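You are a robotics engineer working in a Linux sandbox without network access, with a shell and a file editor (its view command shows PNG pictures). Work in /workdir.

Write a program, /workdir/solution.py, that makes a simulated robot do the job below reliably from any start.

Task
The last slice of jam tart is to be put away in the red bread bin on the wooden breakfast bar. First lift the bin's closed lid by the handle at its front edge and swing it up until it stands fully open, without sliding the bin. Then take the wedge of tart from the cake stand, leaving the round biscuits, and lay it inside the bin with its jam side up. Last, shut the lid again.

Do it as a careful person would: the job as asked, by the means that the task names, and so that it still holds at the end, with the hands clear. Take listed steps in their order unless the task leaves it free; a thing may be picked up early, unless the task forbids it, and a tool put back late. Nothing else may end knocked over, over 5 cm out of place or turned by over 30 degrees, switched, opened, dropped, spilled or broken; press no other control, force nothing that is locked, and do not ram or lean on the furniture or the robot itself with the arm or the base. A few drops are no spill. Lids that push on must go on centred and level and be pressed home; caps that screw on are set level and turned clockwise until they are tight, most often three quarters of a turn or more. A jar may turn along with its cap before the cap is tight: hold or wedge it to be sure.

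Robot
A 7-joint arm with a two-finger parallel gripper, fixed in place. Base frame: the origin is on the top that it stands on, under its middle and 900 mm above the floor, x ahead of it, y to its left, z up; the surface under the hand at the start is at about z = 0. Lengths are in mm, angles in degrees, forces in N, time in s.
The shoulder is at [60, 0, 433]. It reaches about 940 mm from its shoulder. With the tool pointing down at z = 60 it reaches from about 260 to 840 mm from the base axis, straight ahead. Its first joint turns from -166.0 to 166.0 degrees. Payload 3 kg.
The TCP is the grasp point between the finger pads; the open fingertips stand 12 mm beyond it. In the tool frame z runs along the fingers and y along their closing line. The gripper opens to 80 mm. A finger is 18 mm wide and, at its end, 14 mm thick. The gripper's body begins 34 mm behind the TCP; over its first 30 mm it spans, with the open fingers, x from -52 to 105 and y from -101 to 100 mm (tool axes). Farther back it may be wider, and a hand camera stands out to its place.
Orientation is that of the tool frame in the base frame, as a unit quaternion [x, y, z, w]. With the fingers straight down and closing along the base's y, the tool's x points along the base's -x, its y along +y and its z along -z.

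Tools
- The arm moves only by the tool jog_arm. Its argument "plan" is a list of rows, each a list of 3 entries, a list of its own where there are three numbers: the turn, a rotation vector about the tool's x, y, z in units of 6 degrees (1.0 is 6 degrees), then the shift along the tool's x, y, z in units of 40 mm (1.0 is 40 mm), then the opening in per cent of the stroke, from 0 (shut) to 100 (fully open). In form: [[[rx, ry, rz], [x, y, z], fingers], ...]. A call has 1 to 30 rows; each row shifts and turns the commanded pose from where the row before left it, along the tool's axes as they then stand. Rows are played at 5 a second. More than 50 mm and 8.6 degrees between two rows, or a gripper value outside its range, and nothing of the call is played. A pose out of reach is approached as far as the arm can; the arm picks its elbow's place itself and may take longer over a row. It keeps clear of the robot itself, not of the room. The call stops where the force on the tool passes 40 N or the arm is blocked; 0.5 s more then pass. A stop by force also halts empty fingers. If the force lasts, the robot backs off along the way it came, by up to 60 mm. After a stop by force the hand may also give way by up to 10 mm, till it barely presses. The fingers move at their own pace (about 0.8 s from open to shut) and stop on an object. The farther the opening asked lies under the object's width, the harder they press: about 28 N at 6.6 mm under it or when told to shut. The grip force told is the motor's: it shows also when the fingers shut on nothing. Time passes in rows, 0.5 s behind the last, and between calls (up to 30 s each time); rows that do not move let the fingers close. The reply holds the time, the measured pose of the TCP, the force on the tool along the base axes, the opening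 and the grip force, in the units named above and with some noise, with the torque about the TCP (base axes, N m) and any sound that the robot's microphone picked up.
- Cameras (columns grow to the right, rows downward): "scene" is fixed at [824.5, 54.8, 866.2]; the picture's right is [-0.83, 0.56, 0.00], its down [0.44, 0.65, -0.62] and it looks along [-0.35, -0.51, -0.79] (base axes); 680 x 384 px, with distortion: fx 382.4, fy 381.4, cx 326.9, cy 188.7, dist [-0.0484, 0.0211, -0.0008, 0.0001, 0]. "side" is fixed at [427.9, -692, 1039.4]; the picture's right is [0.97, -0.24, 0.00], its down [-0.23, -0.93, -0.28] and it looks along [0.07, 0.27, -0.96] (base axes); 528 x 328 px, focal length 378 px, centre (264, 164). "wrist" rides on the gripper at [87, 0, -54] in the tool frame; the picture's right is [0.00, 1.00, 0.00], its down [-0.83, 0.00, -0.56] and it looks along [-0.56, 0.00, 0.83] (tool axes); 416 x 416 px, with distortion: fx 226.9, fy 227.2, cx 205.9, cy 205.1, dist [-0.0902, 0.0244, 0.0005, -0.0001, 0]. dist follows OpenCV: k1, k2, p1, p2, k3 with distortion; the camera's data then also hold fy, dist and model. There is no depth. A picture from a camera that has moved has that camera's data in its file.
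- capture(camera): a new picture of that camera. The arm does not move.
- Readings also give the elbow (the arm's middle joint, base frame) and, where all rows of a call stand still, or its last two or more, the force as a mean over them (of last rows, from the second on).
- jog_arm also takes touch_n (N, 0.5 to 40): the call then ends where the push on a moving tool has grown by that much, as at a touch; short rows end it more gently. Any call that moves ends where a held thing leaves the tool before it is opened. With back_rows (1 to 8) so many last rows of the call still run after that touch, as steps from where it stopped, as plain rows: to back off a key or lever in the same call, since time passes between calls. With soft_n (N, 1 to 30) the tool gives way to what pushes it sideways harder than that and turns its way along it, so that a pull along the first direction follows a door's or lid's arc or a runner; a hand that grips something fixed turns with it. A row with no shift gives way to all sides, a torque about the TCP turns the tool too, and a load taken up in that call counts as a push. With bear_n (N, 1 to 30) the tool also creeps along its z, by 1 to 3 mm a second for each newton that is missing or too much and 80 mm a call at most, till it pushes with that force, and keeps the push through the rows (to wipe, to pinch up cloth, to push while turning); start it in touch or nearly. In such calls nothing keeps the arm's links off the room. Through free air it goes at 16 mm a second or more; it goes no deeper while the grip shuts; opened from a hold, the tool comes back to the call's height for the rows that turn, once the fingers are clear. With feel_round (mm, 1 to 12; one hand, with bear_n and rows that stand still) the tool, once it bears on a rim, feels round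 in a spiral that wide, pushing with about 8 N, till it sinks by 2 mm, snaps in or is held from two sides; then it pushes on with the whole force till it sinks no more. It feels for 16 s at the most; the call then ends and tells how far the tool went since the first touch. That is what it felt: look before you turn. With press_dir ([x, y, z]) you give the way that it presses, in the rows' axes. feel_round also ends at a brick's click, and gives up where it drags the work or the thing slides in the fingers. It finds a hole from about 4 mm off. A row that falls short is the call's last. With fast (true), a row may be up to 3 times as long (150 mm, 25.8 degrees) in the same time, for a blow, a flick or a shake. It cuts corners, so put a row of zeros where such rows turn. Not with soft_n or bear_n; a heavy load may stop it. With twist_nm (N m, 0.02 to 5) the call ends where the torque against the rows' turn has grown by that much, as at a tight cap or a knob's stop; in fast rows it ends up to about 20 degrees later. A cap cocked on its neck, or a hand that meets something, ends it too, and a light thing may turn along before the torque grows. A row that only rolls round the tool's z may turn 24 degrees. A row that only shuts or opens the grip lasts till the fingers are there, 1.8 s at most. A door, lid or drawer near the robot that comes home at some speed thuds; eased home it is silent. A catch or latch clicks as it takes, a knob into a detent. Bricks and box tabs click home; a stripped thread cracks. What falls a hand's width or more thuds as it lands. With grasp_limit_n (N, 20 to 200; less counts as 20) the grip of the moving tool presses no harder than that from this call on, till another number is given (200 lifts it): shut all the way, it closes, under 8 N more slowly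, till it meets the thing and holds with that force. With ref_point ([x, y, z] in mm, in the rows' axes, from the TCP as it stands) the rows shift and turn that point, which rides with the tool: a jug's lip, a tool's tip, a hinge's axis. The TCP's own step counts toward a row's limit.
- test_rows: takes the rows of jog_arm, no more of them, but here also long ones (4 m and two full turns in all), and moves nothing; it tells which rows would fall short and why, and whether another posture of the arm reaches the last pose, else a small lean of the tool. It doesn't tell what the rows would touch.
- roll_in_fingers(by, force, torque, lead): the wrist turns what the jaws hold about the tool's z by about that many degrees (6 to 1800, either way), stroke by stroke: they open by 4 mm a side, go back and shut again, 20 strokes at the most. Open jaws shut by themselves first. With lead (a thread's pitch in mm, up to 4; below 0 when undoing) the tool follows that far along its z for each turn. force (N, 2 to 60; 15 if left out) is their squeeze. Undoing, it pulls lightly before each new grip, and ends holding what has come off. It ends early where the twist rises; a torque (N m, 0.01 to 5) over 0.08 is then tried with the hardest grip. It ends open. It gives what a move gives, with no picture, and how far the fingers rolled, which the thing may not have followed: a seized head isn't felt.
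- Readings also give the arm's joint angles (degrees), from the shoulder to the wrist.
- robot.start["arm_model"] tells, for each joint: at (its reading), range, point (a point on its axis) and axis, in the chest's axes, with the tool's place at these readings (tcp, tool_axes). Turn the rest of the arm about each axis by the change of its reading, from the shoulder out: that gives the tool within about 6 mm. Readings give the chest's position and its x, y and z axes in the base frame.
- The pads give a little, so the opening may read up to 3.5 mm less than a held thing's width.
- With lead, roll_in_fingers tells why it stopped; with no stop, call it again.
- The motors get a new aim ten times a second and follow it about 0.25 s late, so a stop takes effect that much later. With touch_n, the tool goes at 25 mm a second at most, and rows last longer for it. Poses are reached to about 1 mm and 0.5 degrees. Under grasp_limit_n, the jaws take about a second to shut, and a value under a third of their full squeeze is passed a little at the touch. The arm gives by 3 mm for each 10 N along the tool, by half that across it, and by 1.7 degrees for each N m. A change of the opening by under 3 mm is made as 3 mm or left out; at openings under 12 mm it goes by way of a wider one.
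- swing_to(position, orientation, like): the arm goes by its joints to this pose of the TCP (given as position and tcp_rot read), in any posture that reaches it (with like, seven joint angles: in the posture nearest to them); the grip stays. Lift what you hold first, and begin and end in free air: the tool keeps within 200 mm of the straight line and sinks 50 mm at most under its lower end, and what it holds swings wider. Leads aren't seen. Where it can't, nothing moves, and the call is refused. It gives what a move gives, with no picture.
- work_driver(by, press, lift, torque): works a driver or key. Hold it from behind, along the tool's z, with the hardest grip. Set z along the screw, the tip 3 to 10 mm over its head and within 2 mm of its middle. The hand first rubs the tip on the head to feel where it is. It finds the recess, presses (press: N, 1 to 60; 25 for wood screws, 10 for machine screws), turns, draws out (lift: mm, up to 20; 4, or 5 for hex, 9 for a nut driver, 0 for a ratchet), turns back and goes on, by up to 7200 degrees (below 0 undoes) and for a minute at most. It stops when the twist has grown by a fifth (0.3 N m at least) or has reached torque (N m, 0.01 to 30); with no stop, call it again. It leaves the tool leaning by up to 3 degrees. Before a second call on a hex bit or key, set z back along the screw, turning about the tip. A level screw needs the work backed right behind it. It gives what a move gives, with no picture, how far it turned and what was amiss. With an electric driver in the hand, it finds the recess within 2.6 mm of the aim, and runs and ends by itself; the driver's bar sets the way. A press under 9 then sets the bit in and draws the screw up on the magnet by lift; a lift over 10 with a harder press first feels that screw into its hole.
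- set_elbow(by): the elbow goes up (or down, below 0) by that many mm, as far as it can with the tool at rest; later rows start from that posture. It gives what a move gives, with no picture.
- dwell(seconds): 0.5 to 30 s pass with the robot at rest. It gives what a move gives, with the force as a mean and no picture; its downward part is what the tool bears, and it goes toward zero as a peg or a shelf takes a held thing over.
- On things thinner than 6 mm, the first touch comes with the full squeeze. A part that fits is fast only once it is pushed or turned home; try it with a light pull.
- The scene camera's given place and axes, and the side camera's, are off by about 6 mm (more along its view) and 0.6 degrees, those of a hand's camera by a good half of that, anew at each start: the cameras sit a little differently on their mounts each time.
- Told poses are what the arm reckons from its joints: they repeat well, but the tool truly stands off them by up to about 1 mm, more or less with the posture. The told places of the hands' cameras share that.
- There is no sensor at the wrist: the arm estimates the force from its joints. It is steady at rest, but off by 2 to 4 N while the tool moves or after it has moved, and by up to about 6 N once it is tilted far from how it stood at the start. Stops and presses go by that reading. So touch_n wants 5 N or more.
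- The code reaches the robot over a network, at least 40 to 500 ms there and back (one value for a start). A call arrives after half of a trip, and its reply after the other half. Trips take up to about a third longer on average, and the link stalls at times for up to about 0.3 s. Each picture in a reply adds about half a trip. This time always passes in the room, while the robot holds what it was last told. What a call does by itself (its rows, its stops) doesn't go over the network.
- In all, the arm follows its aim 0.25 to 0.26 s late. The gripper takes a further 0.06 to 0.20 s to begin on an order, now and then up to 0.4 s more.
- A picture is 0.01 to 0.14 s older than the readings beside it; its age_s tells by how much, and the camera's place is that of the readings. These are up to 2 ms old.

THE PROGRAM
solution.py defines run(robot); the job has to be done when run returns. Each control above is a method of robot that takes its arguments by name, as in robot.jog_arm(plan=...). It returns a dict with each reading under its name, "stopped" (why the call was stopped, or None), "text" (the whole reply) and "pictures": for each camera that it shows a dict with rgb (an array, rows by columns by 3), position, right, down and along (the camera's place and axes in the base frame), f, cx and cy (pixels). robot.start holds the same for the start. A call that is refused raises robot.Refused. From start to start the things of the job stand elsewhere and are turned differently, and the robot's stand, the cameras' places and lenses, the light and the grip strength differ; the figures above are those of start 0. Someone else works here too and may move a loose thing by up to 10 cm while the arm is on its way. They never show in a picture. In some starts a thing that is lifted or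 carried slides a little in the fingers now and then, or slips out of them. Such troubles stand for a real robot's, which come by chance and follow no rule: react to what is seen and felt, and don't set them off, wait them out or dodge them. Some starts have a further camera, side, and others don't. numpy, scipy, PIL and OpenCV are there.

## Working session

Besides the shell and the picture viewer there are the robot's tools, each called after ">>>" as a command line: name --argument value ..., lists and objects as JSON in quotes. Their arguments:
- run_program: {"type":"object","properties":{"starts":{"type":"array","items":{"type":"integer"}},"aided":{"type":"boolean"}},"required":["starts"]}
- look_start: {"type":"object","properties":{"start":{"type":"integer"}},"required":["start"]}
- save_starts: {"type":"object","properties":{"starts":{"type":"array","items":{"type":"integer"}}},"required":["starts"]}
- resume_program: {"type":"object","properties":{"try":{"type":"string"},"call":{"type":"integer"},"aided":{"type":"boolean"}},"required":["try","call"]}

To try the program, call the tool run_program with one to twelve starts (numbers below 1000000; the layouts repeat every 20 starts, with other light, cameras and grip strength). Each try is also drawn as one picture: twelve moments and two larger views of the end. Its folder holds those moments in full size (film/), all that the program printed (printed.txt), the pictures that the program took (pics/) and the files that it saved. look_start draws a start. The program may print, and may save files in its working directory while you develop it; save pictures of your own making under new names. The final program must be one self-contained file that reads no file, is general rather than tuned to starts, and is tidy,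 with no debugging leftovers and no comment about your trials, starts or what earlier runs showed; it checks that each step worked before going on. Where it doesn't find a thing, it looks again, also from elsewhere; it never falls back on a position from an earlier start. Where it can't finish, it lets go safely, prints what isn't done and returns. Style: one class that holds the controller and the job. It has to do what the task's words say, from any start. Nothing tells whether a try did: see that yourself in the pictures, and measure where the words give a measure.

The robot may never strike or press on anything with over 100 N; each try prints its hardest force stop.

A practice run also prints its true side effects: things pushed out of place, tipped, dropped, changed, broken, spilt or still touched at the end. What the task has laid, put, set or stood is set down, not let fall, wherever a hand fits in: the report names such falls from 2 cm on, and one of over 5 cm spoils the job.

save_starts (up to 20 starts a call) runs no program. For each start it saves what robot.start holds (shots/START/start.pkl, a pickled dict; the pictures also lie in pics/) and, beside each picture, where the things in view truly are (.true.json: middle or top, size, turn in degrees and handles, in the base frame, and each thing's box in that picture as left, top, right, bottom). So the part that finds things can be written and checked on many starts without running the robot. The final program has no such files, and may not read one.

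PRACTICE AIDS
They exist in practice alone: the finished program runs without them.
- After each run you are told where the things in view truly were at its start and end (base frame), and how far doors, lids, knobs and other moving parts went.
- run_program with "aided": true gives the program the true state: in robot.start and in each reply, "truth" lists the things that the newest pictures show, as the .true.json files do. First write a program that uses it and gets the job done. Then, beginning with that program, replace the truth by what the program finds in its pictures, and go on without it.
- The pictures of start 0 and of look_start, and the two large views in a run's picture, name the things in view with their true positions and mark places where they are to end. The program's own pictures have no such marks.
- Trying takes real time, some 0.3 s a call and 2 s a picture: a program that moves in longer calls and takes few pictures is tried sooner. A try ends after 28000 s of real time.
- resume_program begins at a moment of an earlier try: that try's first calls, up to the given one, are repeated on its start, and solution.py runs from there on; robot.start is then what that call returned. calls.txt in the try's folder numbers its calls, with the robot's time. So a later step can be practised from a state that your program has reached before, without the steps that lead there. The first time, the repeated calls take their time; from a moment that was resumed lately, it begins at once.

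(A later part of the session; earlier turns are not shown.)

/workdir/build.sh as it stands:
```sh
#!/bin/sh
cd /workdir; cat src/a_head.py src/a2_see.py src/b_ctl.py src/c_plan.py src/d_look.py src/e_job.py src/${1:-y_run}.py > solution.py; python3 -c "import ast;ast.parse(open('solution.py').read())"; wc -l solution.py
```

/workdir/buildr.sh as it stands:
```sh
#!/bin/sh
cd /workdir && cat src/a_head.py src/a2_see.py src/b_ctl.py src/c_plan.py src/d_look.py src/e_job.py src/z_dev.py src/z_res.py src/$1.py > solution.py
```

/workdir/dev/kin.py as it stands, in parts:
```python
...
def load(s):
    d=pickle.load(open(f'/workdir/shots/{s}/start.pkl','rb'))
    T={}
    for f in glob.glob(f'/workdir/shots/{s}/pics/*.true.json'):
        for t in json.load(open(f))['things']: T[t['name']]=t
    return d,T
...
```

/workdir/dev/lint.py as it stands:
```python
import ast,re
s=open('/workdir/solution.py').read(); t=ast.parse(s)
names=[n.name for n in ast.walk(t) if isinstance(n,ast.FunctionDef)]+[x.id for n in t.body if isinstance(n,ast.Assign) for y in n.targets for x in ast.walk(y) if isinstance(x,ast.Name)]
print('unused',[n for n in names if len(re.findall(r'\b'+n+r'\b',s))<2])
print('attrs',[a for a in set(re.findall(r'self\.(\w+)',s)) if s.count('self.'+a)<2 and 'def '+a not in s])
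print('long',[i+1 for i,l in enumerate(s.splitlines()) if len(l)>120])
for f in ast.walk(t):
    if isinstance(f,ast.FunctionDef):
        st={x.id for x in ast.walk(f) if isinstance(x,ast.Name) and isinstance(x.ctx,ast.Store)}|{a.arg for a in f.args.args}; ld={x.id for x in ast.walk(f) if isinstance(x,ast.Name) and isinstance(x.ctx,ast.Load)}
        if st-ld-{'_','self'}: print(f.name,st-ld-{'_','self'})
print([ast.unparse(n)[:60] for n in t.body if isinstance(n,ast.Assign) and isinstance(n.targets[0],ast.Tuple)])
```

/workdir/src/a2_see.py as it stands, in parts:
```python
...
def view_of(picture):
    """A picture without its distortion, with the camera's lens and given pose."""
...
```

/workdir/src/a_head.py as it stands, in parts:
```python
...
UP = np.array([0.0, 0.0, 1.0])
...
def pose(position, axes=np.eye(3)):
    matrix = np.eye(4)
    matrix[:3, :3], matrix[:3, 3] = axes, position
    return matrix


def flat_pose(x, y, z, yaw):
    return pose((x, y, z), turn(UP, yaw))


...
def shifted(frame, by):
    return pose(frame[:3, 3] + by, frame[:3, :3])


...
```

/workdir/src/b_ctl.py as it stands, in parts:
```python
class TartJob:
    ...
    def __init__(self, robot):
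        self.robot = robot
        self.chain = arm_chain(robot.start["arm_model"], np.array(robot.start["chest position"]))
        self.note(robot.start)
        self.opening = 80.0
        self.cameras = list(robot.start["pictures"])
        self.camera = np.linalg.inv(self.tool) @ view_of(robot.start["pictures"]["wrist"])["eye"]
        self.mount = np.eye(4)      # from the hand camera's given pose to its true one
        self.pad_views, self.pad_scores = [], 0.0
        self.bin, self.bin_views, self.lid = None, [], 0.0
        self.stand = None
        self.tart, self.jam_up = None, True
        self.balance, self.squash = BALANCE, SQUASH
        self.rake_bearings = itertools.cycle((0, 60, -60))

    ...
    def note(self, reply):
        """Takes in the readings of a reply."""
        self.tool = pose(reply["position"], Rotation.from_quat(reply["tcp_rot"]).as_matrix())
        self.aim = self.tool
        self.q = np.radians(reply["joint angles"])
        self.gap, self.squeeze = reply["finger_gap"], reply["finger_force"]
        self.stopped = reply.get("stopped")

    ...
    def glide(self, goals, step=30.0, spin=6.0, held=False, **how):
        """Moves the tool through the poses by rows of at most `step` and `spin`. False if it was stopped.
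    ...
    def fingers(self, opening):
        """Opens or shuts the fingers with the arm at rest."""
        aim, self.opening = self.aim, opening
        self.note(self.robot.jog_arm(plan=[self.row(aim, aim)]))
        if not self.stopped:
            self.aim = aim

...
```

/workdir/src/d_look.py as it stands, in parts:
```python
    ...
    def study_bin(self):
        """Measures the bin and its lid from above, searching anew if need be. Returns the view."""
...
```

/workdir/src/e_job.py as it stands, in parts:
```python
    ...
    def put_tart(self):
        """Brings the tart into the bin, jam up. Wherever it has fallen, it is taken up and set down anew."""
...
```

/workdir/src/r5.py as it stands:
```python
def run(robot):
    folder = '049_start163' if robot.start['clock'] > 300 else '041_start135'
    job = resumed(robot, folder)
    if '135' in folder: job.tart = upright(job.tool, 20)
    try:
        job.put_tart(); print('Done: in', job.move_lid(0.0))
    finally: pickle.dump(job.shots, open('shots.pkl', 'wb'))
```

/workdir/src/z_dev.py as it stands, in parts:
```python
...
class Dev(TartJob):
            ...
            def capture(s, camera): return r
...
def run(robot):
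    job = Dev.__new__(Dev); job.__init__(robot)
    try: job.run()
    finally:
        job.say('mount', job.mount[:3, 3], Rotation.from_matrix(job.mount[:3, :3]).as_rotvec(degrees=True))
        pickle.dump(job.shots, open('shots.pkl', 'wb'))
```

View /tmp/a.png

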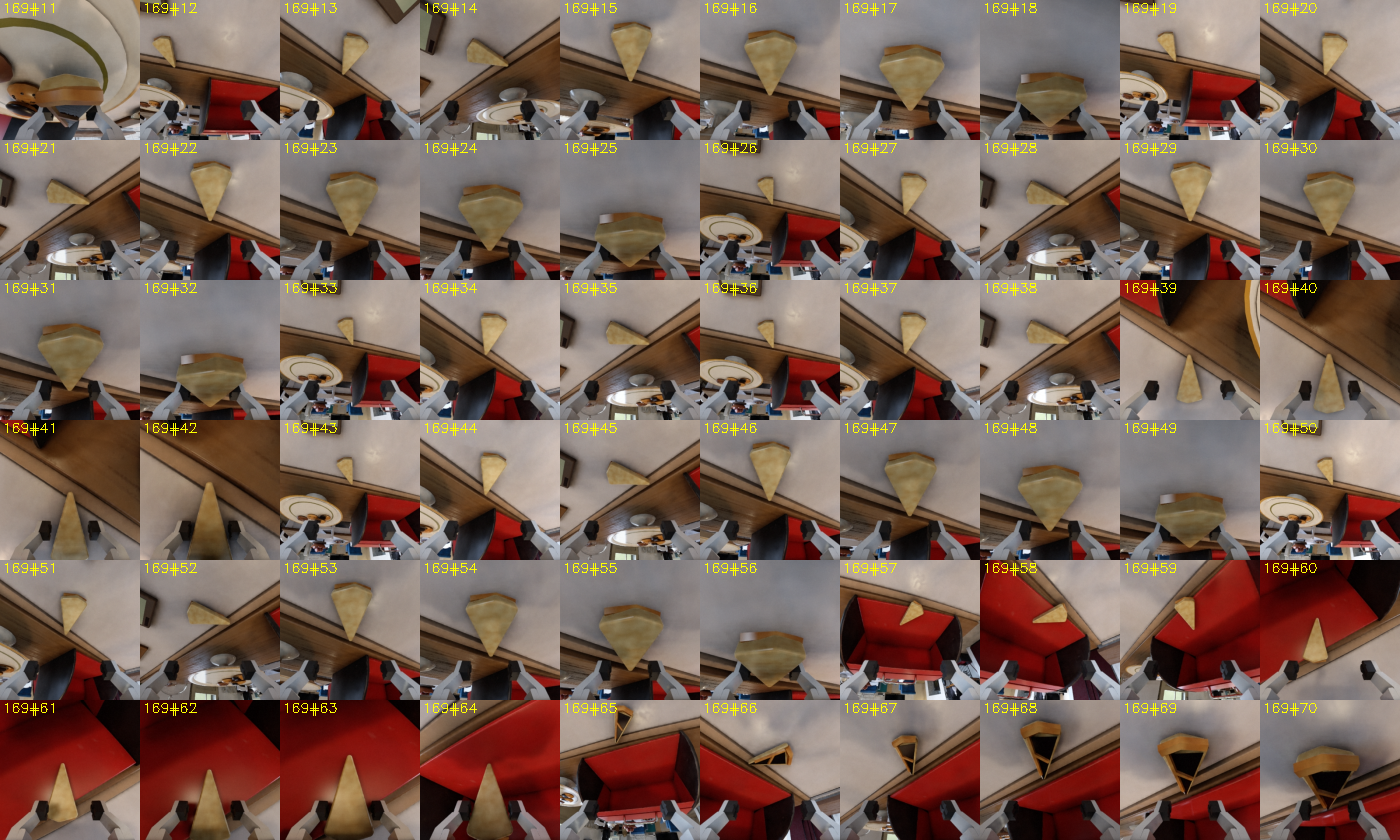

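View /tmp/v.png

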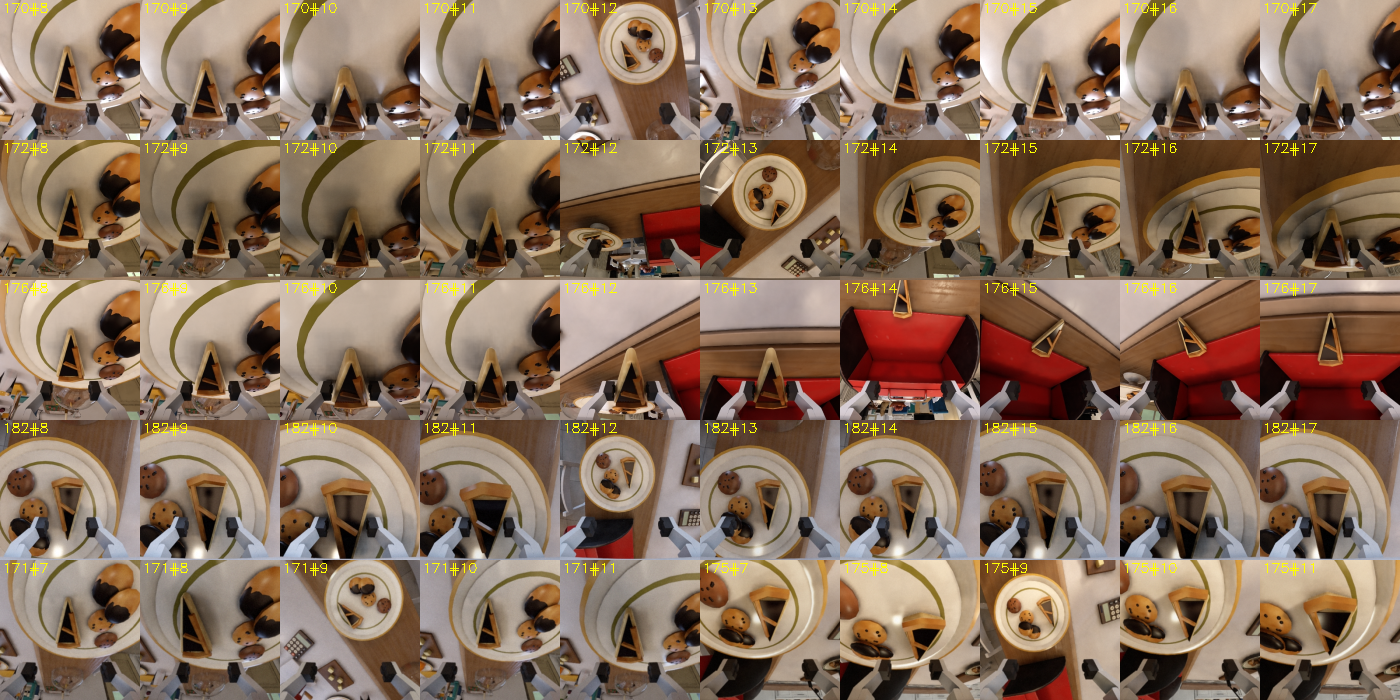

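```bash
cd /workdir && awk '{printf "%s", substr($4,1,1)} NR%50==0{printf " [%s %ss]\n",$1,$2}' runs/056_start169/calls.txt; echo; sed -n 50,60p runs/056_start169/calls.txt | tr '\n' ';'; cat > src/r7.py <<'E'
def run(robot):
    st = pickle.load(open('/workdir/shots/9/start.pkl', 'rb'))
    class R:
        start = st
    job = Dev.__new__(Dev); job.__init__(R); job.robot = robot
    job.note(robot.dwell(seconds=0.5)); job.opening = job.gap; job.lid = 78.0
    job.camera = np.linalg.inv(job.tool) @ view_of(robot.capture(camera='wrist')['pictures']['wrist'])['eye']
    job.cameras = ['scene', 'wrist']
    job.glide([shifted(job.tool, 200 * UP)]); job.fingers(80)
    job.bin = flat_pose(395, 673, 0, -133) @ pose((-44, 0, 0)); job.stand = np.array([693., 385, 100])
    try:
        job.study_bin(); job.study_bin(); job.tart = flat_pose(480, 330, 20, 0)
        job.put_tart(); print('Done: in')
    finally: pickle.dump(job.shots, open('shots.pkl', 'wb'))
E
./buildr.sh r7
```

```text
cccscssstcjcjdjdjjjjjjjjjcjsscstcjcjcjcjdddddjcjdd [50 67.2s]
ddddddjjjscsscsscsstcjcjcjcjdddddjjddddddddjjjscss [100 127.5s]
cssscsstcjcjcjcjdddddjddddddddjjjscscssscsstcjcjcj [150 184.4s]
cjdddddjddddddddjjjscscssscstjjjjjssscsscssscsstcj [200 247.2s]
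cjcjcjdddddjddddddddjjjsscsscssscssstcjcjcjcjddddd [250 304.3s]
jddddddddjjjscscssscsstcjcjcjcjdddddjjjjjjjjscscss [300 374.4s]
scssstcjcjcjcjddddddjjjjjjcjjjjscsscssscstcjcjcjcj [350 452.6s]
dddddjjdddddjjdddddjjjjscscssscstcjjjsscscssscstcj [400 511.8s]
cjcjcjdddddjjdddddjjdddddjcjcjcjcjjjjscsstcjcjdjdj [450 573.9s]
jjjjjjjjcjsssc
50 67.2 s dwell;51 68.2 s dwell;52 69.3 s dwell;53 70.3 s dwell;54 71.4 s dwell;55 72.4 s dwell;56 73.5 s dwell;57 74.4 s jog_arm;58 75.6 s jog_arm;59 76.5 s jog_arm;60 78.1 s swing_to;
```

```bash
cd /workdir && sed -n 121,124p runs/056_start169/calls.txt | tr '\n' ';'; cat > solution.py <<'E'
def run(robot):
    print(robot.start['text'][:420])
    r = robot.capture(camera='wrist')
    print([{k: t[k] for k in ('centre', 'yaw', 'tilt')} for t in r['truth'] if 'tart' in t['name']])
    print([(r['finger_gap'], r['finger_force']) for r in [robot.dwell(seconds=0.5) for _ in range(4)]])
E
```

```text
121 149.3 s dwell;122 152.2 s jog_arm;123 153.3 s dwell;124 154.3 s dwell;
```

>>> resume_program --try "056_start169" --call 123 --aided true

```text
start 169: the program ran to its end; ended at 158 s after 5 calls; force stops 0; side effects: tart slice tipped; jam tart slice was let fall 3 cm into its place; picture: runs/057_start169/film.png
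truly, at the start (base frame, mm): bread bin lid middle [350.0, 624.0, 136.0], turned to -0.0 degrees (shut 0.0, open 78.0); jam tart slice middle [674.0, 341.0, 109.0], turned -33.0 degrees; bread bin middle [395.0, 673.0, 113.0], turned -43.0 degrees; grater presser middle [436.0, -124.0, 196.0], turned to -0.0 degrees (shut 0.0, open 120.0); calculator divide key middle [454.0, 106.0, 16.0], slid to -0.0 (shut 0.0, open 3.0); calculator key 9 middle [435.0, 121.0, 16.0], slid to -0.0 (shut 0.0, open 3.0); calculator key 8 middle [416.0, 136.0, 16.0], slid to -0.0 (shut 0.0, open 3.0); calculator key 7 middle [397.0, 150.0, 16.0], slid to -0.0 (shut 0.0, open 3.0); calculator times key middle [440.0, 87.0, 16.0], slid to -0.0 (shut 0.0, open 3.0); calculator key 6 middle [420.0, 102.0, 16.0], slid to -0.0 (shut 0.0, open 3.0); calculator key 5 middle [401.0, 116.0, 16.0], slid to -0.0 (shut 0.0, open 3.0); dipped biscuit middle [656.0, 434.0, 106.0], turned -65.0 degrees; chocolate chip biscuit middle [706.0, 401.0, 106.0], turned -65.0 degrees; calculator key 4 middle [382.0, 131.0, 16.0], slid to -0.0 (shut 0.0, open 3.0); calculator middle [417.0, 117.0, 7.0], turned -37.0 degrees; calculator minus key middle [425.0, 67.0, 16.0], slid to -0.0 (shut 0.0, open 3.0)
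truly, at the end (base frame, mm): bread bin lid middle [480.0, 765.0, 160.0], turned to 78.0 degrees (shut 0.0, open 78.0); jam tart slice middle [465.0, 327.0, 13.0], turned -106.0 degrees; bread bin top [402.0, 680.0, 30.0], turned -43.0 degrees; bread bin middle [396.0, 673.0, 113.0], turned -43.0 degrees; calculator key 7 middle [397.0, 150.0, 16.0], slid to -0.0 (shut 0.0, open 3.0); calculator key 8 middle [416.0, 136.0, 16.0], slid to -0.0 (shut 0.0, open 3.0); calculator key 9 middle [435.0, 121.0, 16.0], slid to -0.0 (shut 0.0, open 3.0); calculator key 4 middle [382.0, 131.0, 16.0], slid to -0.0 (shut 0.0, open 3.0); calculator middle [417.0, 117.0, 7.0], turned -37.0 degrees; calculator key 5 middle [401.0, 116.0, 16.0], slid to -0.0 (shut 0.0, open 3.0); calculator divide key middle [454.0, 106.0, 16.0], slid to -0.0 (shut 0.0, open 3.0); dipped biscuit middle [656.0, 434.0, 106.0], turned -65.0 degrees; calculator key 6 middle [420.0, 102.0, 16.0], slid to -0.0 (shut 0.0, open 3.0); cake stand middle [693.0, 385.0, 63.0], turned -45.0 degrees; calculator key 1 middle [367.0, 111.0, 16.0], slid to -0.0 (shut 0.0, open 3.0); calculator times key middle [440.0, 87.0, 16.0], slid to -0.0 (shut 0.0, open 3.0)
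truly, parts that move: bread bin lid turns from 0 (shut) to 78 (open) degrees: -0 at the start, -0 to 78 on the way, 78 at the end; grater presser turns from 0 (shut) to 120 (open) degrees: -0 at the start, -0 to -0 on the way, -0 at the end; calculator divide key slides from 0 (shut) to 3 (open) mm: -0 at the start, -0 to -0 on the way, -0 at the end; calculator key 9 slides from 0 (shut) to 3 (open) mm: -0 at the start, -0 to -0 on the way, -0 at the end; calculator key 8 slides from 0 (shut) to 3 (open) mm: -0 at the start, -0 to -0 on the way, -0 at the end; calculator key 7 slides from 0 (shut) to 3 (open) mm: -0 at the start, -0 to -0 on the way, -0 at the end; calculator times key slides from 0 (shut) to 3 (open) mm: -0 at the start, -0 to -0 on the way, -0 at the end; calculator key 6 slides from 0 (shut) to 3 (open) mm: -0 at the start, -0 to -0 on the way, -0 at the end
clock: 153.3
position: [464.4, 326.1, 60.9]
tcp_rot: [-0.603, 0.79, 0.065, 0.085]
ft_force: [1.0, -2.1, 0.8]
mean force: [0.91, -2.34, 0.74]
moment: [0.16, 0.15, -0.01]
finger_gap: 39.6
finger_force: 0.0
joint angles: [25.6, 41.2, 12.8, 132.0, 13.7, -2.0, -53.9]
elbow: [294.0, 133.1, 618.2]
chest position: [-0.1, -0.1, 432.9]
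chest axes: [[1.0, 0.0, 0.0], [0.0, 1.0, 0.0], [0.0, 0.0, 1.0]]
[{'centre': [465.0, 327.0, 13.0], 'yaw': -106.0, 'tilt': 175}]
[(39.6, 0.2), (39.6, 0.0), (39.6, 0.1), (39.6, 0.1)]
```

```bash
cd /workdir && ./build.sh && cmp solution.py runs/056_start169/solution.py; ls runs/057*/pics
```

```text
1511 solution.py
148_wrist.json
148_wrist.png
```

```bash
cd /workdir && ls -d runs/056_* runs/057_* | head -20 && cmp solution.py runs/056_start169/solution.py && echo SAME && python3 dev/lint.py; wc -l solution.py
```

```text
runs/056_start169
runs/056_start170
runs/056_start171
runs/056_start172
runs/056_start173
runs/056_start174
runs/056_start175
runs/056_start176
runs/056_start177
runs/056_start178
runs/056_start179
runs/056_start182
runs/057_start169
SAME
unused ['__init__']
attrs []
long []
['TART_GRID, TART_PARTS = tart_plan()']
1511 solution.py
```

```bash
cd /workdir && sed -n 1,420p solution.py
```

```text
"""Put the slice of jam tart away in the bread bin: open the lid, lay the tart in, shut the lid.

Lengths are in mm, forces in N; angles are in degrees except for joint vectors (radians).
"""
import itertools

import cv2
import numpy as np
from scipy import ndimage
from scipy.spatial import ConvexHull
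from scipy.spatial.transform import Rotation

UP = np.array([0.0, 0.0, 1.0])

# The bin. Its own frame: origin under the middle of the hinge at z = 0, x out through the front,
# y along the hinge, z up. The lid's angle is 0 when shut.
BAR_Z = 20.0
HINGE_Z = 30.0
BIN_RADIUS = 175.5
BIN_BACK = -87.0
BIN_HALF = 190.0
BIN_INNER_HALF = 179.0
LID_RADIUS = 169.2
HANDLE_RADIUS = 205.5
HANDLE_ANGLE = 12.0
HANDLE_HALF = 55.0
LETTERS_ANGLE = 33.5
LID_OPEN = 78.0

# The cake stand and the tart. The tart's own frame: origin in the middle of its length on its
# underside, x from the tip to the crust, z up.
STAND_RADIUS = 150.0
GOLD_RING = 142.5
GREEN_RING = 96.0
STAND_Z = 100.0
TART_OUTLINE = np.array([[-54.0, 0, 0], [50, 28.5, 0], [54, 0, 0], [50, -28.5, 0]])
TART_TOP = 15.8
TART_THICK = 17.0
TART_CELL = 2.0             # the grid that it is searched for on
# The edges that it can come to stand on: the bearing of each one's normal, and its distance from the origin.
TART_EDGES = [(105, 16.7), (-105, 16.7), (22, 51.8), (-17, 50.7)]
LYING_FLAT = (8, 8, 0.5, 0.1, 0.1, 8)       # how far a fit may move it: along and about x, y and z
LYING_ANYHOW = (8, 8, 8, 8, 8, 8)
BALANCE = 13.0              # the slice hangs level when it is pinched at this x
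SQUASH = 2.4                # how far under its width the fingers shut on it
LIGHT_PINCH = 0.8           # the least force that carries it
FIRM_PINCH = 1.0            # and that turns it over
TART_STIFFNESS = 0.8        # N for each mm
# Ways to grip it: (cost, flip, lean), see tart_grip.
TART_GRIPS = [(0, 1, 0), (0.3, 1, 12), (0.3, -1, 0), (0.8, -1, -12), (1.5, -1, 12), (1.5, 1, -12),
              (8, -1, 32), (8, 1, -32)]
# Where it may be laid, in the bin's frame: (cost, heading, x).
PLACES = [*itertools.product([0], (0, 30, -30, 60, -60, 180), (45, 65, 85)),
          *itertools.product([0], (120, -120, 150, -150), (65, 85, 105))]
CARRY_Z = 56.0
# How it may pass the bin's side wall, best low and wide: (cost, x, z, share of its turn that is made by then).
PASSES = [(0, 245, CARRY_Z, 0), (0.3, 290, CARRY_Z, 0.5), (1, 285, 120, 0.6), (1.5, 285, 120, 0),
          (4, 245, 120, 0.5), (4.5, 245, 120, 0), (8, 195, 160, 0.5), (10, 145, 195, 0.5)]
RAKE_LEANS = (0, 25, -25, -50)
# A slice that has fallen on its face is turned over in the bin's mouth, pinched near its crust.
TURN_PLACES = [(heading, 132 + abs(heading) / 4) for heading in range(-60, 61, 15)]
TURN_PINCH = 30.0
TURN_GRIPS = [(0, -52), (3, -45), (8, -40)]       # (cost, lean)
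TURN_X = 193.0              # where it hangs while it is rolled

# The gripper, in the tool frame; a finger's y counts from its pad's face.
PAD_HALF = 9.0
TIP_LENGTH = 12.0
HANDLE_OPENING = 24.0
PAD_EDGES = np.array([[(8.3, 3.5, 12), (8.3, 8.3, 12)], [(8.3, 9.3, 11), (8.3, 9.3, -2.4)],
                      [(6.8, 7.9, -3.4), (-6.8, 7.9, -3.4)], [(-8.3, 6.9, -3.4), (-8.3, 3, -3.4)]])
FINGER_PARTS = [np.array(list(itertools.product((-9, 9), (-0.5, 14), (-4, 12)))),
                np.array([(x, y, z) for x in (-10, 10)
                          for y, z in ((7, -3), (17, -3), (9, -36), (34, -36), (34, -24))])]
SHUT_FINGERS = np.array(list(itertools.product((-9, 9), (-16, 16), range(-12, 13, 4))))
PAD_CORNER = (-8.3, 0, -3.4)
PALM_EDGE = (18.0, 0, -34)
# Shifts of the hand's camera on its mount that are tried, in its own axes.
MOUNT_SHIFTS = np.array(list(itertools.product(range(-14, 15), range(-14, 15), range(-18, 19, 3))), float)
FAINT_EDGE = 0.02

# The arm as balls: (joints that carry it, joint point that it hangs from, offset at zero angles, radius).
ARM_BALLS = [(3, 3, (0, 55, 0), 60), (4, 3, (0, -55, 0), 60), (4, 3, (-82, 0, 70), 60),
             (5, 4, (0, 0, -240), 58), (5, 4, (0, 40, -170), 52), (5, 4, (0, 80, -90), 40),
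             (5, 4, (0, 80, 0), 52), (5, 4, (0, 20, 0), 52), (6, 4, (-44, 0, 0), 50),
             (6, 4, (-88, 0, -30), 47), (6, 4, (-88, 0, 0), 48), (6, 4, (-88, 0, 30), 47),
             (6, 4, (-88, 0, 55), 46), (6, 4, (-88, 0, 80), 46)]
# The hand as balls in the tool frame: x, y, z, radius.
HAND_BALLS = np.array(
    [(x, y, -42, 8) for x in (-13, 13) for y in np.linspace(-93, 93, 9)]
    + [(x, y, z, 8) for x in (-24, 24) for y in (-94, -47, 0, 47, 94) for z in (-66, -92)]
    + [(x, y, -135, 12) for x in (-26, 26) for y in (-88, 88)]
    + [(-40, 0, -57, 17), (-40, 0, -80, 17), (94, 0, -63, 22), (60, 0, -88, 10)], float)
CLEAR_X = 340.0             # the counter is bare up to here in the bin's frame, and round a fallen tart
CLUTTER_Z = 310.0           # things on it stay under this height
BAR_CLUTTER_Z = 200.0       # those on the bar, past the stand, under this one
LAMP_Z = 870.0              # lamps hang over this one
# The robot's own stand: the plate as a box, the camera pole as a place and a radius.
ROBOT_PLATE = np.array([[-205.0, -135, 0], [155, 220, 100]])
ROBOT_POLE = (np.array([-168.0, 165]), 30.0)


# ---------------------------------------------------------------- poses

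def turn(axis, degrees):
    return Rotation.from_rotvec(np.radians(degrees) * np.asarray(axis, float)).as_matrix()


def pose(position, axes=np.eye(3)):
    matrix = np.eye(4)
    matrix[:3, :3], matrix[:3, 3] = axes, position
    return matrix


def flat_pose(x, y, z, yaw):
    return pose((x, y, z), turn(UP, yaw))


def turned_about(point, axis, degrees):
    axes = turn(axis, degrees)
    return pose(point - axes @ point, axes)


def yaw_of(frame):
    return np.degrees(np.arctan2(frame[1, 0], frame[0, 0]))


def wrap(degrees):
    return (degrees + 180.0) % 360.0 - 180.0


def apply(frame, points):
    return np.asarray(points, float) @ frame[:3, :3].T + frame[:3, 3]


def local(frame, points):
    return (np.asarray(points, float) - frame[:3, 3]) @ frame[:3, :3]


def shifted(frame, by):
    return pose(frame[:3, 3] + by, frame[:3, :3])


def backed(frame, by):
    return shifted(frame, -by * frame[:3, 2])


def between(a, b, count):
    """`count` poses in even steps from a (left out) to b."""
    spin = Rotation.from_matrix(a[:3, :3].T @ b[:3, :3]).as_rotvec()
    shares = np.arange(1, count + 1)[:, None] / count
    steps = np.tile(np.eye(4), (count, 1, 1))
    steps[:, :3, :3] = a[:3, :3] @ Rotation.from_rotvec(shares * spin).as_matrix()
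    steps[:, :3, 3] = a[:3, 3] + shares * (b[:3, 3] - a[:3, 3])
    return list(steps)


def apart(a, b):
    """Distance and angle between two poses."""
    cosine = (np.trace(a[:3, :3].T @ b[:3, :3]) - 1) / 2
    return np.linalg.norm(a[:3, 3] - b[:3, 3]), np.degrees(np.arccos(np.clip(cosine, -1, 1)))


def handle_point(lid, along=0.0):
    angle = np.radians(HANDLE_ANGLE + lid)
    return np.array([HANDLE_RADIUS * np.cos(angle), along, HINGE_Z + HANDLE_RADIUS * np.sin(angle)])


def handle_grip(hold, lid):
    """The tool's pose on the handle, in the bin's frame. A hold is: the side that the camera is on,
    the tool's slope with the lid shut and open, its slant along the bar and its place on the bar."""
    side, slope_shut, slope_open, slant, along = hold
    slope = slope_shut + (slope_open - slope_shut) * lid / LID_OPEN
    level = np.array([[0, 0, -1], [side, 0, 0], [0, -side, 0]], float)
    axes = turn((0, -1, 0), slope) @ level @ turn((0, 1, 0), slant)
    return backed(pose(handle_point(lid, along), axes), 2.0)


def tart_grip(flip, lean, pinch):
    """The tool's pose on the tart, in the tart's frame, with the pads' edges at x = `pinch`. The camera
    is at the tip's end unless `flip` is -1; a positive lean points the fingers toward the crust."""
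    axes = turn((0, -1, 0), lean) @ np.diag([-flip, flip, -1.0])
    cos, sin = np.cos(np.radians(lean)), np.sin(np.radians(lean))
    height = 1.5 + TIP_LENGTH * cos + PAD_HALF * abs(sin)
    contact = 7.0 + abs(lean) / 8
    return pose((pinch - PAD_HALF / cos - (height - contact) * sin / cos, 0, height), axes)


def through(marks, counts):
    """Rows that lead through the marks, with so many even steps from each to the next."""
    legs = [np.linspace(a, b, count + 1)[1:] for a, b, count in zip(marks, marks[1:], counts)]
    return np.vstack([marks[0], *legs])


def turn_path(grip, way, away, pivot=None):
    """The tool's way, in the tart's frame, that turns the slice over. As the pads rise it pivots between
    them, by `pivot` or else till it hangs from them. Shifted by `away`, it is rolled half round, set on
    its tip and laid down."""
    full = np.degrees(np.arccos(-grip[0, 2]))
    lack = 0.0 if pivot is None else max(full - pivot, 0.0)
    out = lack / 160
    marks = [(0, 0, 0, 0, 0), (50, full, 0, 0.05, 0), (90, full, 0, 1, 9), (90, full, 180, 0.7, 9),
             (68, full, 180, 0, 14), (68 + lack, full - lack, 180, out, 1 + 0.3 * max(lack - 22, 0)),
             (52, full, 180, out, -1), (22, full + 36, 180, out, 0)]
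    return np.array([pose(share * away + lift * UP) @ turned_about(TART_OUTLINE[0], (0, -1, 0), slope)
                     @ turned_about(TART_THICK / 2 * UP, (way, 0, 0), roll)
                     @ turned_about(apply(grip, PAD_CORNER), (0, 1, 0), angle) @ grip
                     for slope, angle, roll, share, lift in through(marks, (4, 3, 6, 2, 1, 3, 2))])


def tart_width(x):
    return 35.5 + 0.536 * x


# ---------------------------------------------------------------- the arm's kinematics, for many postures at once

def arm_chain(model, chest):
    """The joints' points and axes and the tool's pose at zero angles, and the joints' ranges."""
    axes = np.array(model["axis"], float)
    given = dict(points=np.array(model["point"]) + chest, axes=axes / np.linalg.norm(axes, axis=1)[:, None],
                 tool=pose(np.array(model["tcp"]) + chest, np.array(model["tool_axes"]).T))
    tool, points, axes, _ = forward(given, -np.radians([model["at"]]))
    limits = np.array(model["range"], float).T
    limits[0, 3], limits[1, 5] = 28.0, 140.0        # short of the stretched elbow and of the folded wrist
    return dict(points=points[0], axes=axes[0], tool=tool[0], limits=np.radians(limits))


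def forward(chain, q):
    """Tool poses, joint points, joint axes and link motions for the postures q."""
    link = np.tile(np.eye(4), (len(q), 1, 1))
    links, points, axes = [link], [], []
    for point, axis, angle in zip(chain["points"], chain["axes"], q.T):
        points.append(link[:, :3, :3] @ point + link[:, :3, 3])
        axes.append(link[:, :3, :3] @ axis)
        twist = np.zeros((4, 4))
        twist[:3, :3] = np.cross(np.eye(3), axis)
        twist[:3, 3] = np.cross(point, axis)
        angle = angle[:, None, None]
        link = link @ (np.eye(4) + np.sin(angle) * twist + (1 - np.cos(angle)) * (twist @ twist))
        links.append(link)
    return link @ chain["tool"], np.stack(points, 1), np.stack(axes, 1), links


def inverse(chain, q, goals, rounds):
    """Damped least-norm steps from q to the goals. Returns the postures and how far they miss."""
    lever = 300.0
    for left in range(rounds, -1, -1):
        tool, points, axes, _ = forward(chain, q)
        spin = Rotation.from_matrix(goals[:, :3, :3] @ tool[:, :3, :3].transpose(0, 2, 1)).as_rotvec()
        error = np.hstack([(goals[:, :3, 3] - tool[:, :3, 3]) / lever, spin])
        if not left:
            return q, lever * np.linalg.norm(error, axis=1)
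        columns = np.concatenate([np.cross(axes, tool[:, None, :3, 3] - points) / lever, axes], axis=2)
        normal = columns.transpose(0, 2, 1) @ columns + 0.002 * np.eye(6)
        step = (columns @ np.linalg.solve(normal, error[:, :, None]))[:, :, 0]
        step /= np.maximum(1.0, np.abs(step).max(axis=1, keepdims=True) / 0.5)
        q = np.clip(q + step, *chain["limits"])


def arm_balls(chain, links):
    centres = [links[carried][:, :3, :3] @ (chain["points"][joint] + offset) + links[carried][:, :3, 3]
               for carried, joint, offset, _ in ARM_BALLS]
    return np.stack(centres, 1), np.array([ball[3] for ball in ARM_BALLS], float)


def carried(frames, points):
    """Points that ride with each of the frames."""
    return np.einsum("...ij,mj->...mi", frames[..., :3, :3], points) + frames[..., None, :3, 3]


# ---------------------------------------------------------------- distances to the things around

def outside(*excess):
    """Signed distance to a solid, from the amounts by which a point lies beyond each of its bounds."""
    excess = np.stack(np.broadcast_arrays(*excess))
    return np.linalg.norm(np.maximum(excess, 0), axis=0) + np.minimum(excess.max(axis=0), 0)


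def rod_distance(points, a, b):
    along = b - a
    share = np.clip(((points - a) * along).sum(-1) / (along * along).sum(-1), 0, 1)
    return np.linalg.norm(points - a - share[..., None] * along, axis=-1)


def bin_distance(points, hollow):
    """Distance to the bin, in its frame: as a solid, or as walls with the lid and handle up."""
    x, y, height = points[..., 0], np.abs(points[..., 1]), points[..., 2] - HINGE_Z
    rim = np.hypot(np.maximum(x, 0), np.maximum(height, 0)) - BIN_RADIUS
    solid = outside(rim, BIN_BACK - x, y - BIN_HALF)
    if not hollow:
        return solid
    roof = outside(x - 38, y - BIN_HALF, BIN_BACK - x, 160 - height, height - BIN_RADIUS)
    handle = outside(np.abs(x) - 5, y - HANDLE_HALF - 5, 160 - height, height - HANDLE_RADIUS - 5)
    walls = np.maximum(solid, np.minimum(BIN_INNER_HALF - y, x - BIN_BACK - 10))
    return np.minimum(walls, np.minimum(roof, handle))


def stand_distance(points, stand, top):
    return outside(np.linalg.norm(points[..., :2] - stand[:2], axis=-1) - STAND_RADIUS, points[..., 2] - top)


def robot_distance(points, chain):
    """Distance to the robot's plate, pole and column."""
    low, high = ROBOT_PLATE
    shoulder = chain["points"][0]
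    plate = outside(*np.moveaxis(np.maximum(low - points, points - high), -1, 0))
    pole = np.linalg.norm(points[..., :2] - ROBOT_POLE[0], axis=-1) - ROBOT_POLE[1]
    girth = np.interp(points[..., 2], (100, 240, 340, 400), (100, 70, 75, 125))
    column = rod_distance(points, shoulder * (1, 1, 0), shoulder - 60 * UP) - girth
    return np.minimum(plate, np.minimum(pole, column))


def shortfall(room, wanted):
    """A cost that is 0 with the wanted room and grows steeply as the room runs out."""
    lack = np.clip(1 - room / wanted, 0, None)
    return 10 * lack ** 2 + 1000 * (room < 0.1 * wanted)


# ---------------------------------------------------------------- pictures

def view_of(picture):
    """A picture without its distortion, with the camera's lens and given pose."""
    lens = np.array([[picture["f"], 0, picture["cx"]], [0, picture.get("fy", picture["f"]), picture["cy"]], [0, 0, 1]])
    rgb = cv2.undistort(np.asarray(picture["rgb"], np.float32), lens, np.array(picture.get("dist", [0] * 5), float))
    axes = Rotation.from_matrix(np.array([picture[name] for name in ("right", "down", "along")]).T).as_matrix()
    red, green, blue = np.moveaxis(cv2.GaussianBlur(rgb, (0, 0), 0.6), -1, 0)
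    redness, yellowness = (red - 2 * green + blue) / (red + 60), np.minimum(green, red) - blue
    tint = yellowness / (green + 40)
    return dict(lens=lens, eye=pose(picture["position"], axes), clear=np.ones(red.shape, np.uint8),
                light=(red + green + blue) / 765, red=redness, yellow=yellowness / 100, tint=tint,
                pastry=np.clip(tint - redness / 2, 0, 0.25))


def pixels(view, points):
    """Where points in the camera's axes show."""
    return (points @ view["lens"][:2].T) / np.maximum(points[..., 2:], 1e-3)


def rays(view, spots):
    return np.concatenate([spots, np.ones_like(spots[..., :1])], axis=-1) @ np.linalg.inv(view["lens"]).T


def sample(image, spots):
    """The image's values at the spots; 0 outside it."""
    return ndimage.map_coordinates(image, [spots[..., 1], spots[..., 0]], order=1)


def nudge(six):
    """A pose from a shift and a rotation vector in degrees."""
    return pose(six[:3], Rotation.from_rotvec(six[3:], degrees=True).as_matrix())


def along_edges(edges, spacing):
    """Points along straight edges, short of their ends, and the edges' directions there."""
    starts, ends = edges[:, 0], edges[:, 1]
    lengths = np.linalg.norm(ends - starts, axis=1)
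    counts = np.ceil(lengths / spacing).astype(int)
    which = np.repeat(np.arange(len(starts)), counts)
    shares = (np.concatenate([np.arange(count) for count in counts]) + 0.5) / counts[which]
    return starts[which] + shares[:, None] * (ends - starts)[which], ((ends - starts) / lengths[:, None])[which]


def across(view, seen, points, directions):
    """Where edge points of a thing at the pose `seen` show, and the unit steps to the edges' left."""
    spots = pixels(view, apply(seen, points))
    ahead = pixels(view, apply(seen, points + 0.1 * directions)) - spots
    return spots, ahead[:, ::-1] * (1, -1) / (np.linalg.norm(ahead, axis=1, keepdims=True) + 1e-12)


def find_edges(image, spots, normals, reach):
    """Looks along each normal for the image's steepest rise. Returns how far off and how steep it is."""
    steps = np.arange(-reach - 1, reach + 1.01, 0.5)
    lines = spots[:, None] + steps[:, None] * normals[:, None]
    aside = normals[:, None, ::-1] * (1, -1)
    profile = np.mean([sample(image, lines + shift * aside) for shift in (-1, 0, 1)], axis=0)
    rise = (profile[:, 4:] - profile[:, :-4]) / 2
    peaks = rise[:, 1:-1] * (rise[:, 1:-1] >= np.maximum(rise[:, :-2], rise[:, 2:]))
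    best = np.argmax(peaks * (1 - 0.4 * (steps[3:-3] / reach) ** 2), axis=1)
    before, peak, after = np.take_along_axis(rise, best[:, None] + (0, 1, 2), axis=1).T
    refined = np.clip(0.25 * (after - before) / np.maximum(2 * peak - before - after, 1e-6), -0.25, 0.25)
    return steps[3:-3][best] + refined, peaks[np.arange(len(best)), best]


def fit_edges(views, channel, edges, seen, spread, reaches):
    """Fits a thing's edges to the views. `seen(values, view)` is its pose in the camera's axes, and
    `edges(view, pose)` gives its edge points and directions, with the channel higher on their left.
    The values start from 0 and are expected within `spread`.
    Returns the values and the share of the edge points that were found where they then lie."""
    values, share = np.zeros(len(spread)), 0.0
    for reach in reaches:
        found = []
        for view in views:
            points, directions = edges(view, seen(values, view))
            spots, normals = across(view, seen(values, view), points, directions)
            off, steep = find_edges(view[channel], spots, normals, reach)
            found.append((view, points, normals, spots + off[:, None] * normals, steep))

        def misses(trial):
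            return np.concatenate([((pixels(view, apply(seen(trial, view), points)) - spots) * normals).sum(-1)
                                   for view, points, normals, spots, _ in found])

        steep = np.concatenate([entry[-1] for entry in found])
        if len(steep) < 20:
            return values, 0.0
        trust = np.clip(steep / FAINT_EDGE - 0.5, 0, 1)
        slopes = np.stack([misses(values + step) - misses(values) for step in 0.01 * np.diag(spread)], 1) / 0.01
        for width in np.geomspace(reach, max(reach / 5, 0.6), 5):
            miss = misses(values)
            weighted = slopes.T * trust / (1 + (miss / width) ** 2) ** 2
            values = values - spread * np.linalg.solve(weighted @ slopes + np.eye(len(spread)),
                                                       weighted @ miss + values / spread)
        share = np.mean((np.abs(misses(values)) < 0.6 * reach) & (steep > FAINT_EDGE))
    return values, share


# ---------------------------------------------------------------- models made of convex solids

def solid(points, shade):
    """A convex solid that shows with `shade` (1 or 0) in the channel that its thing is fitted in."""
    points = np.asarray(points, float)
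```

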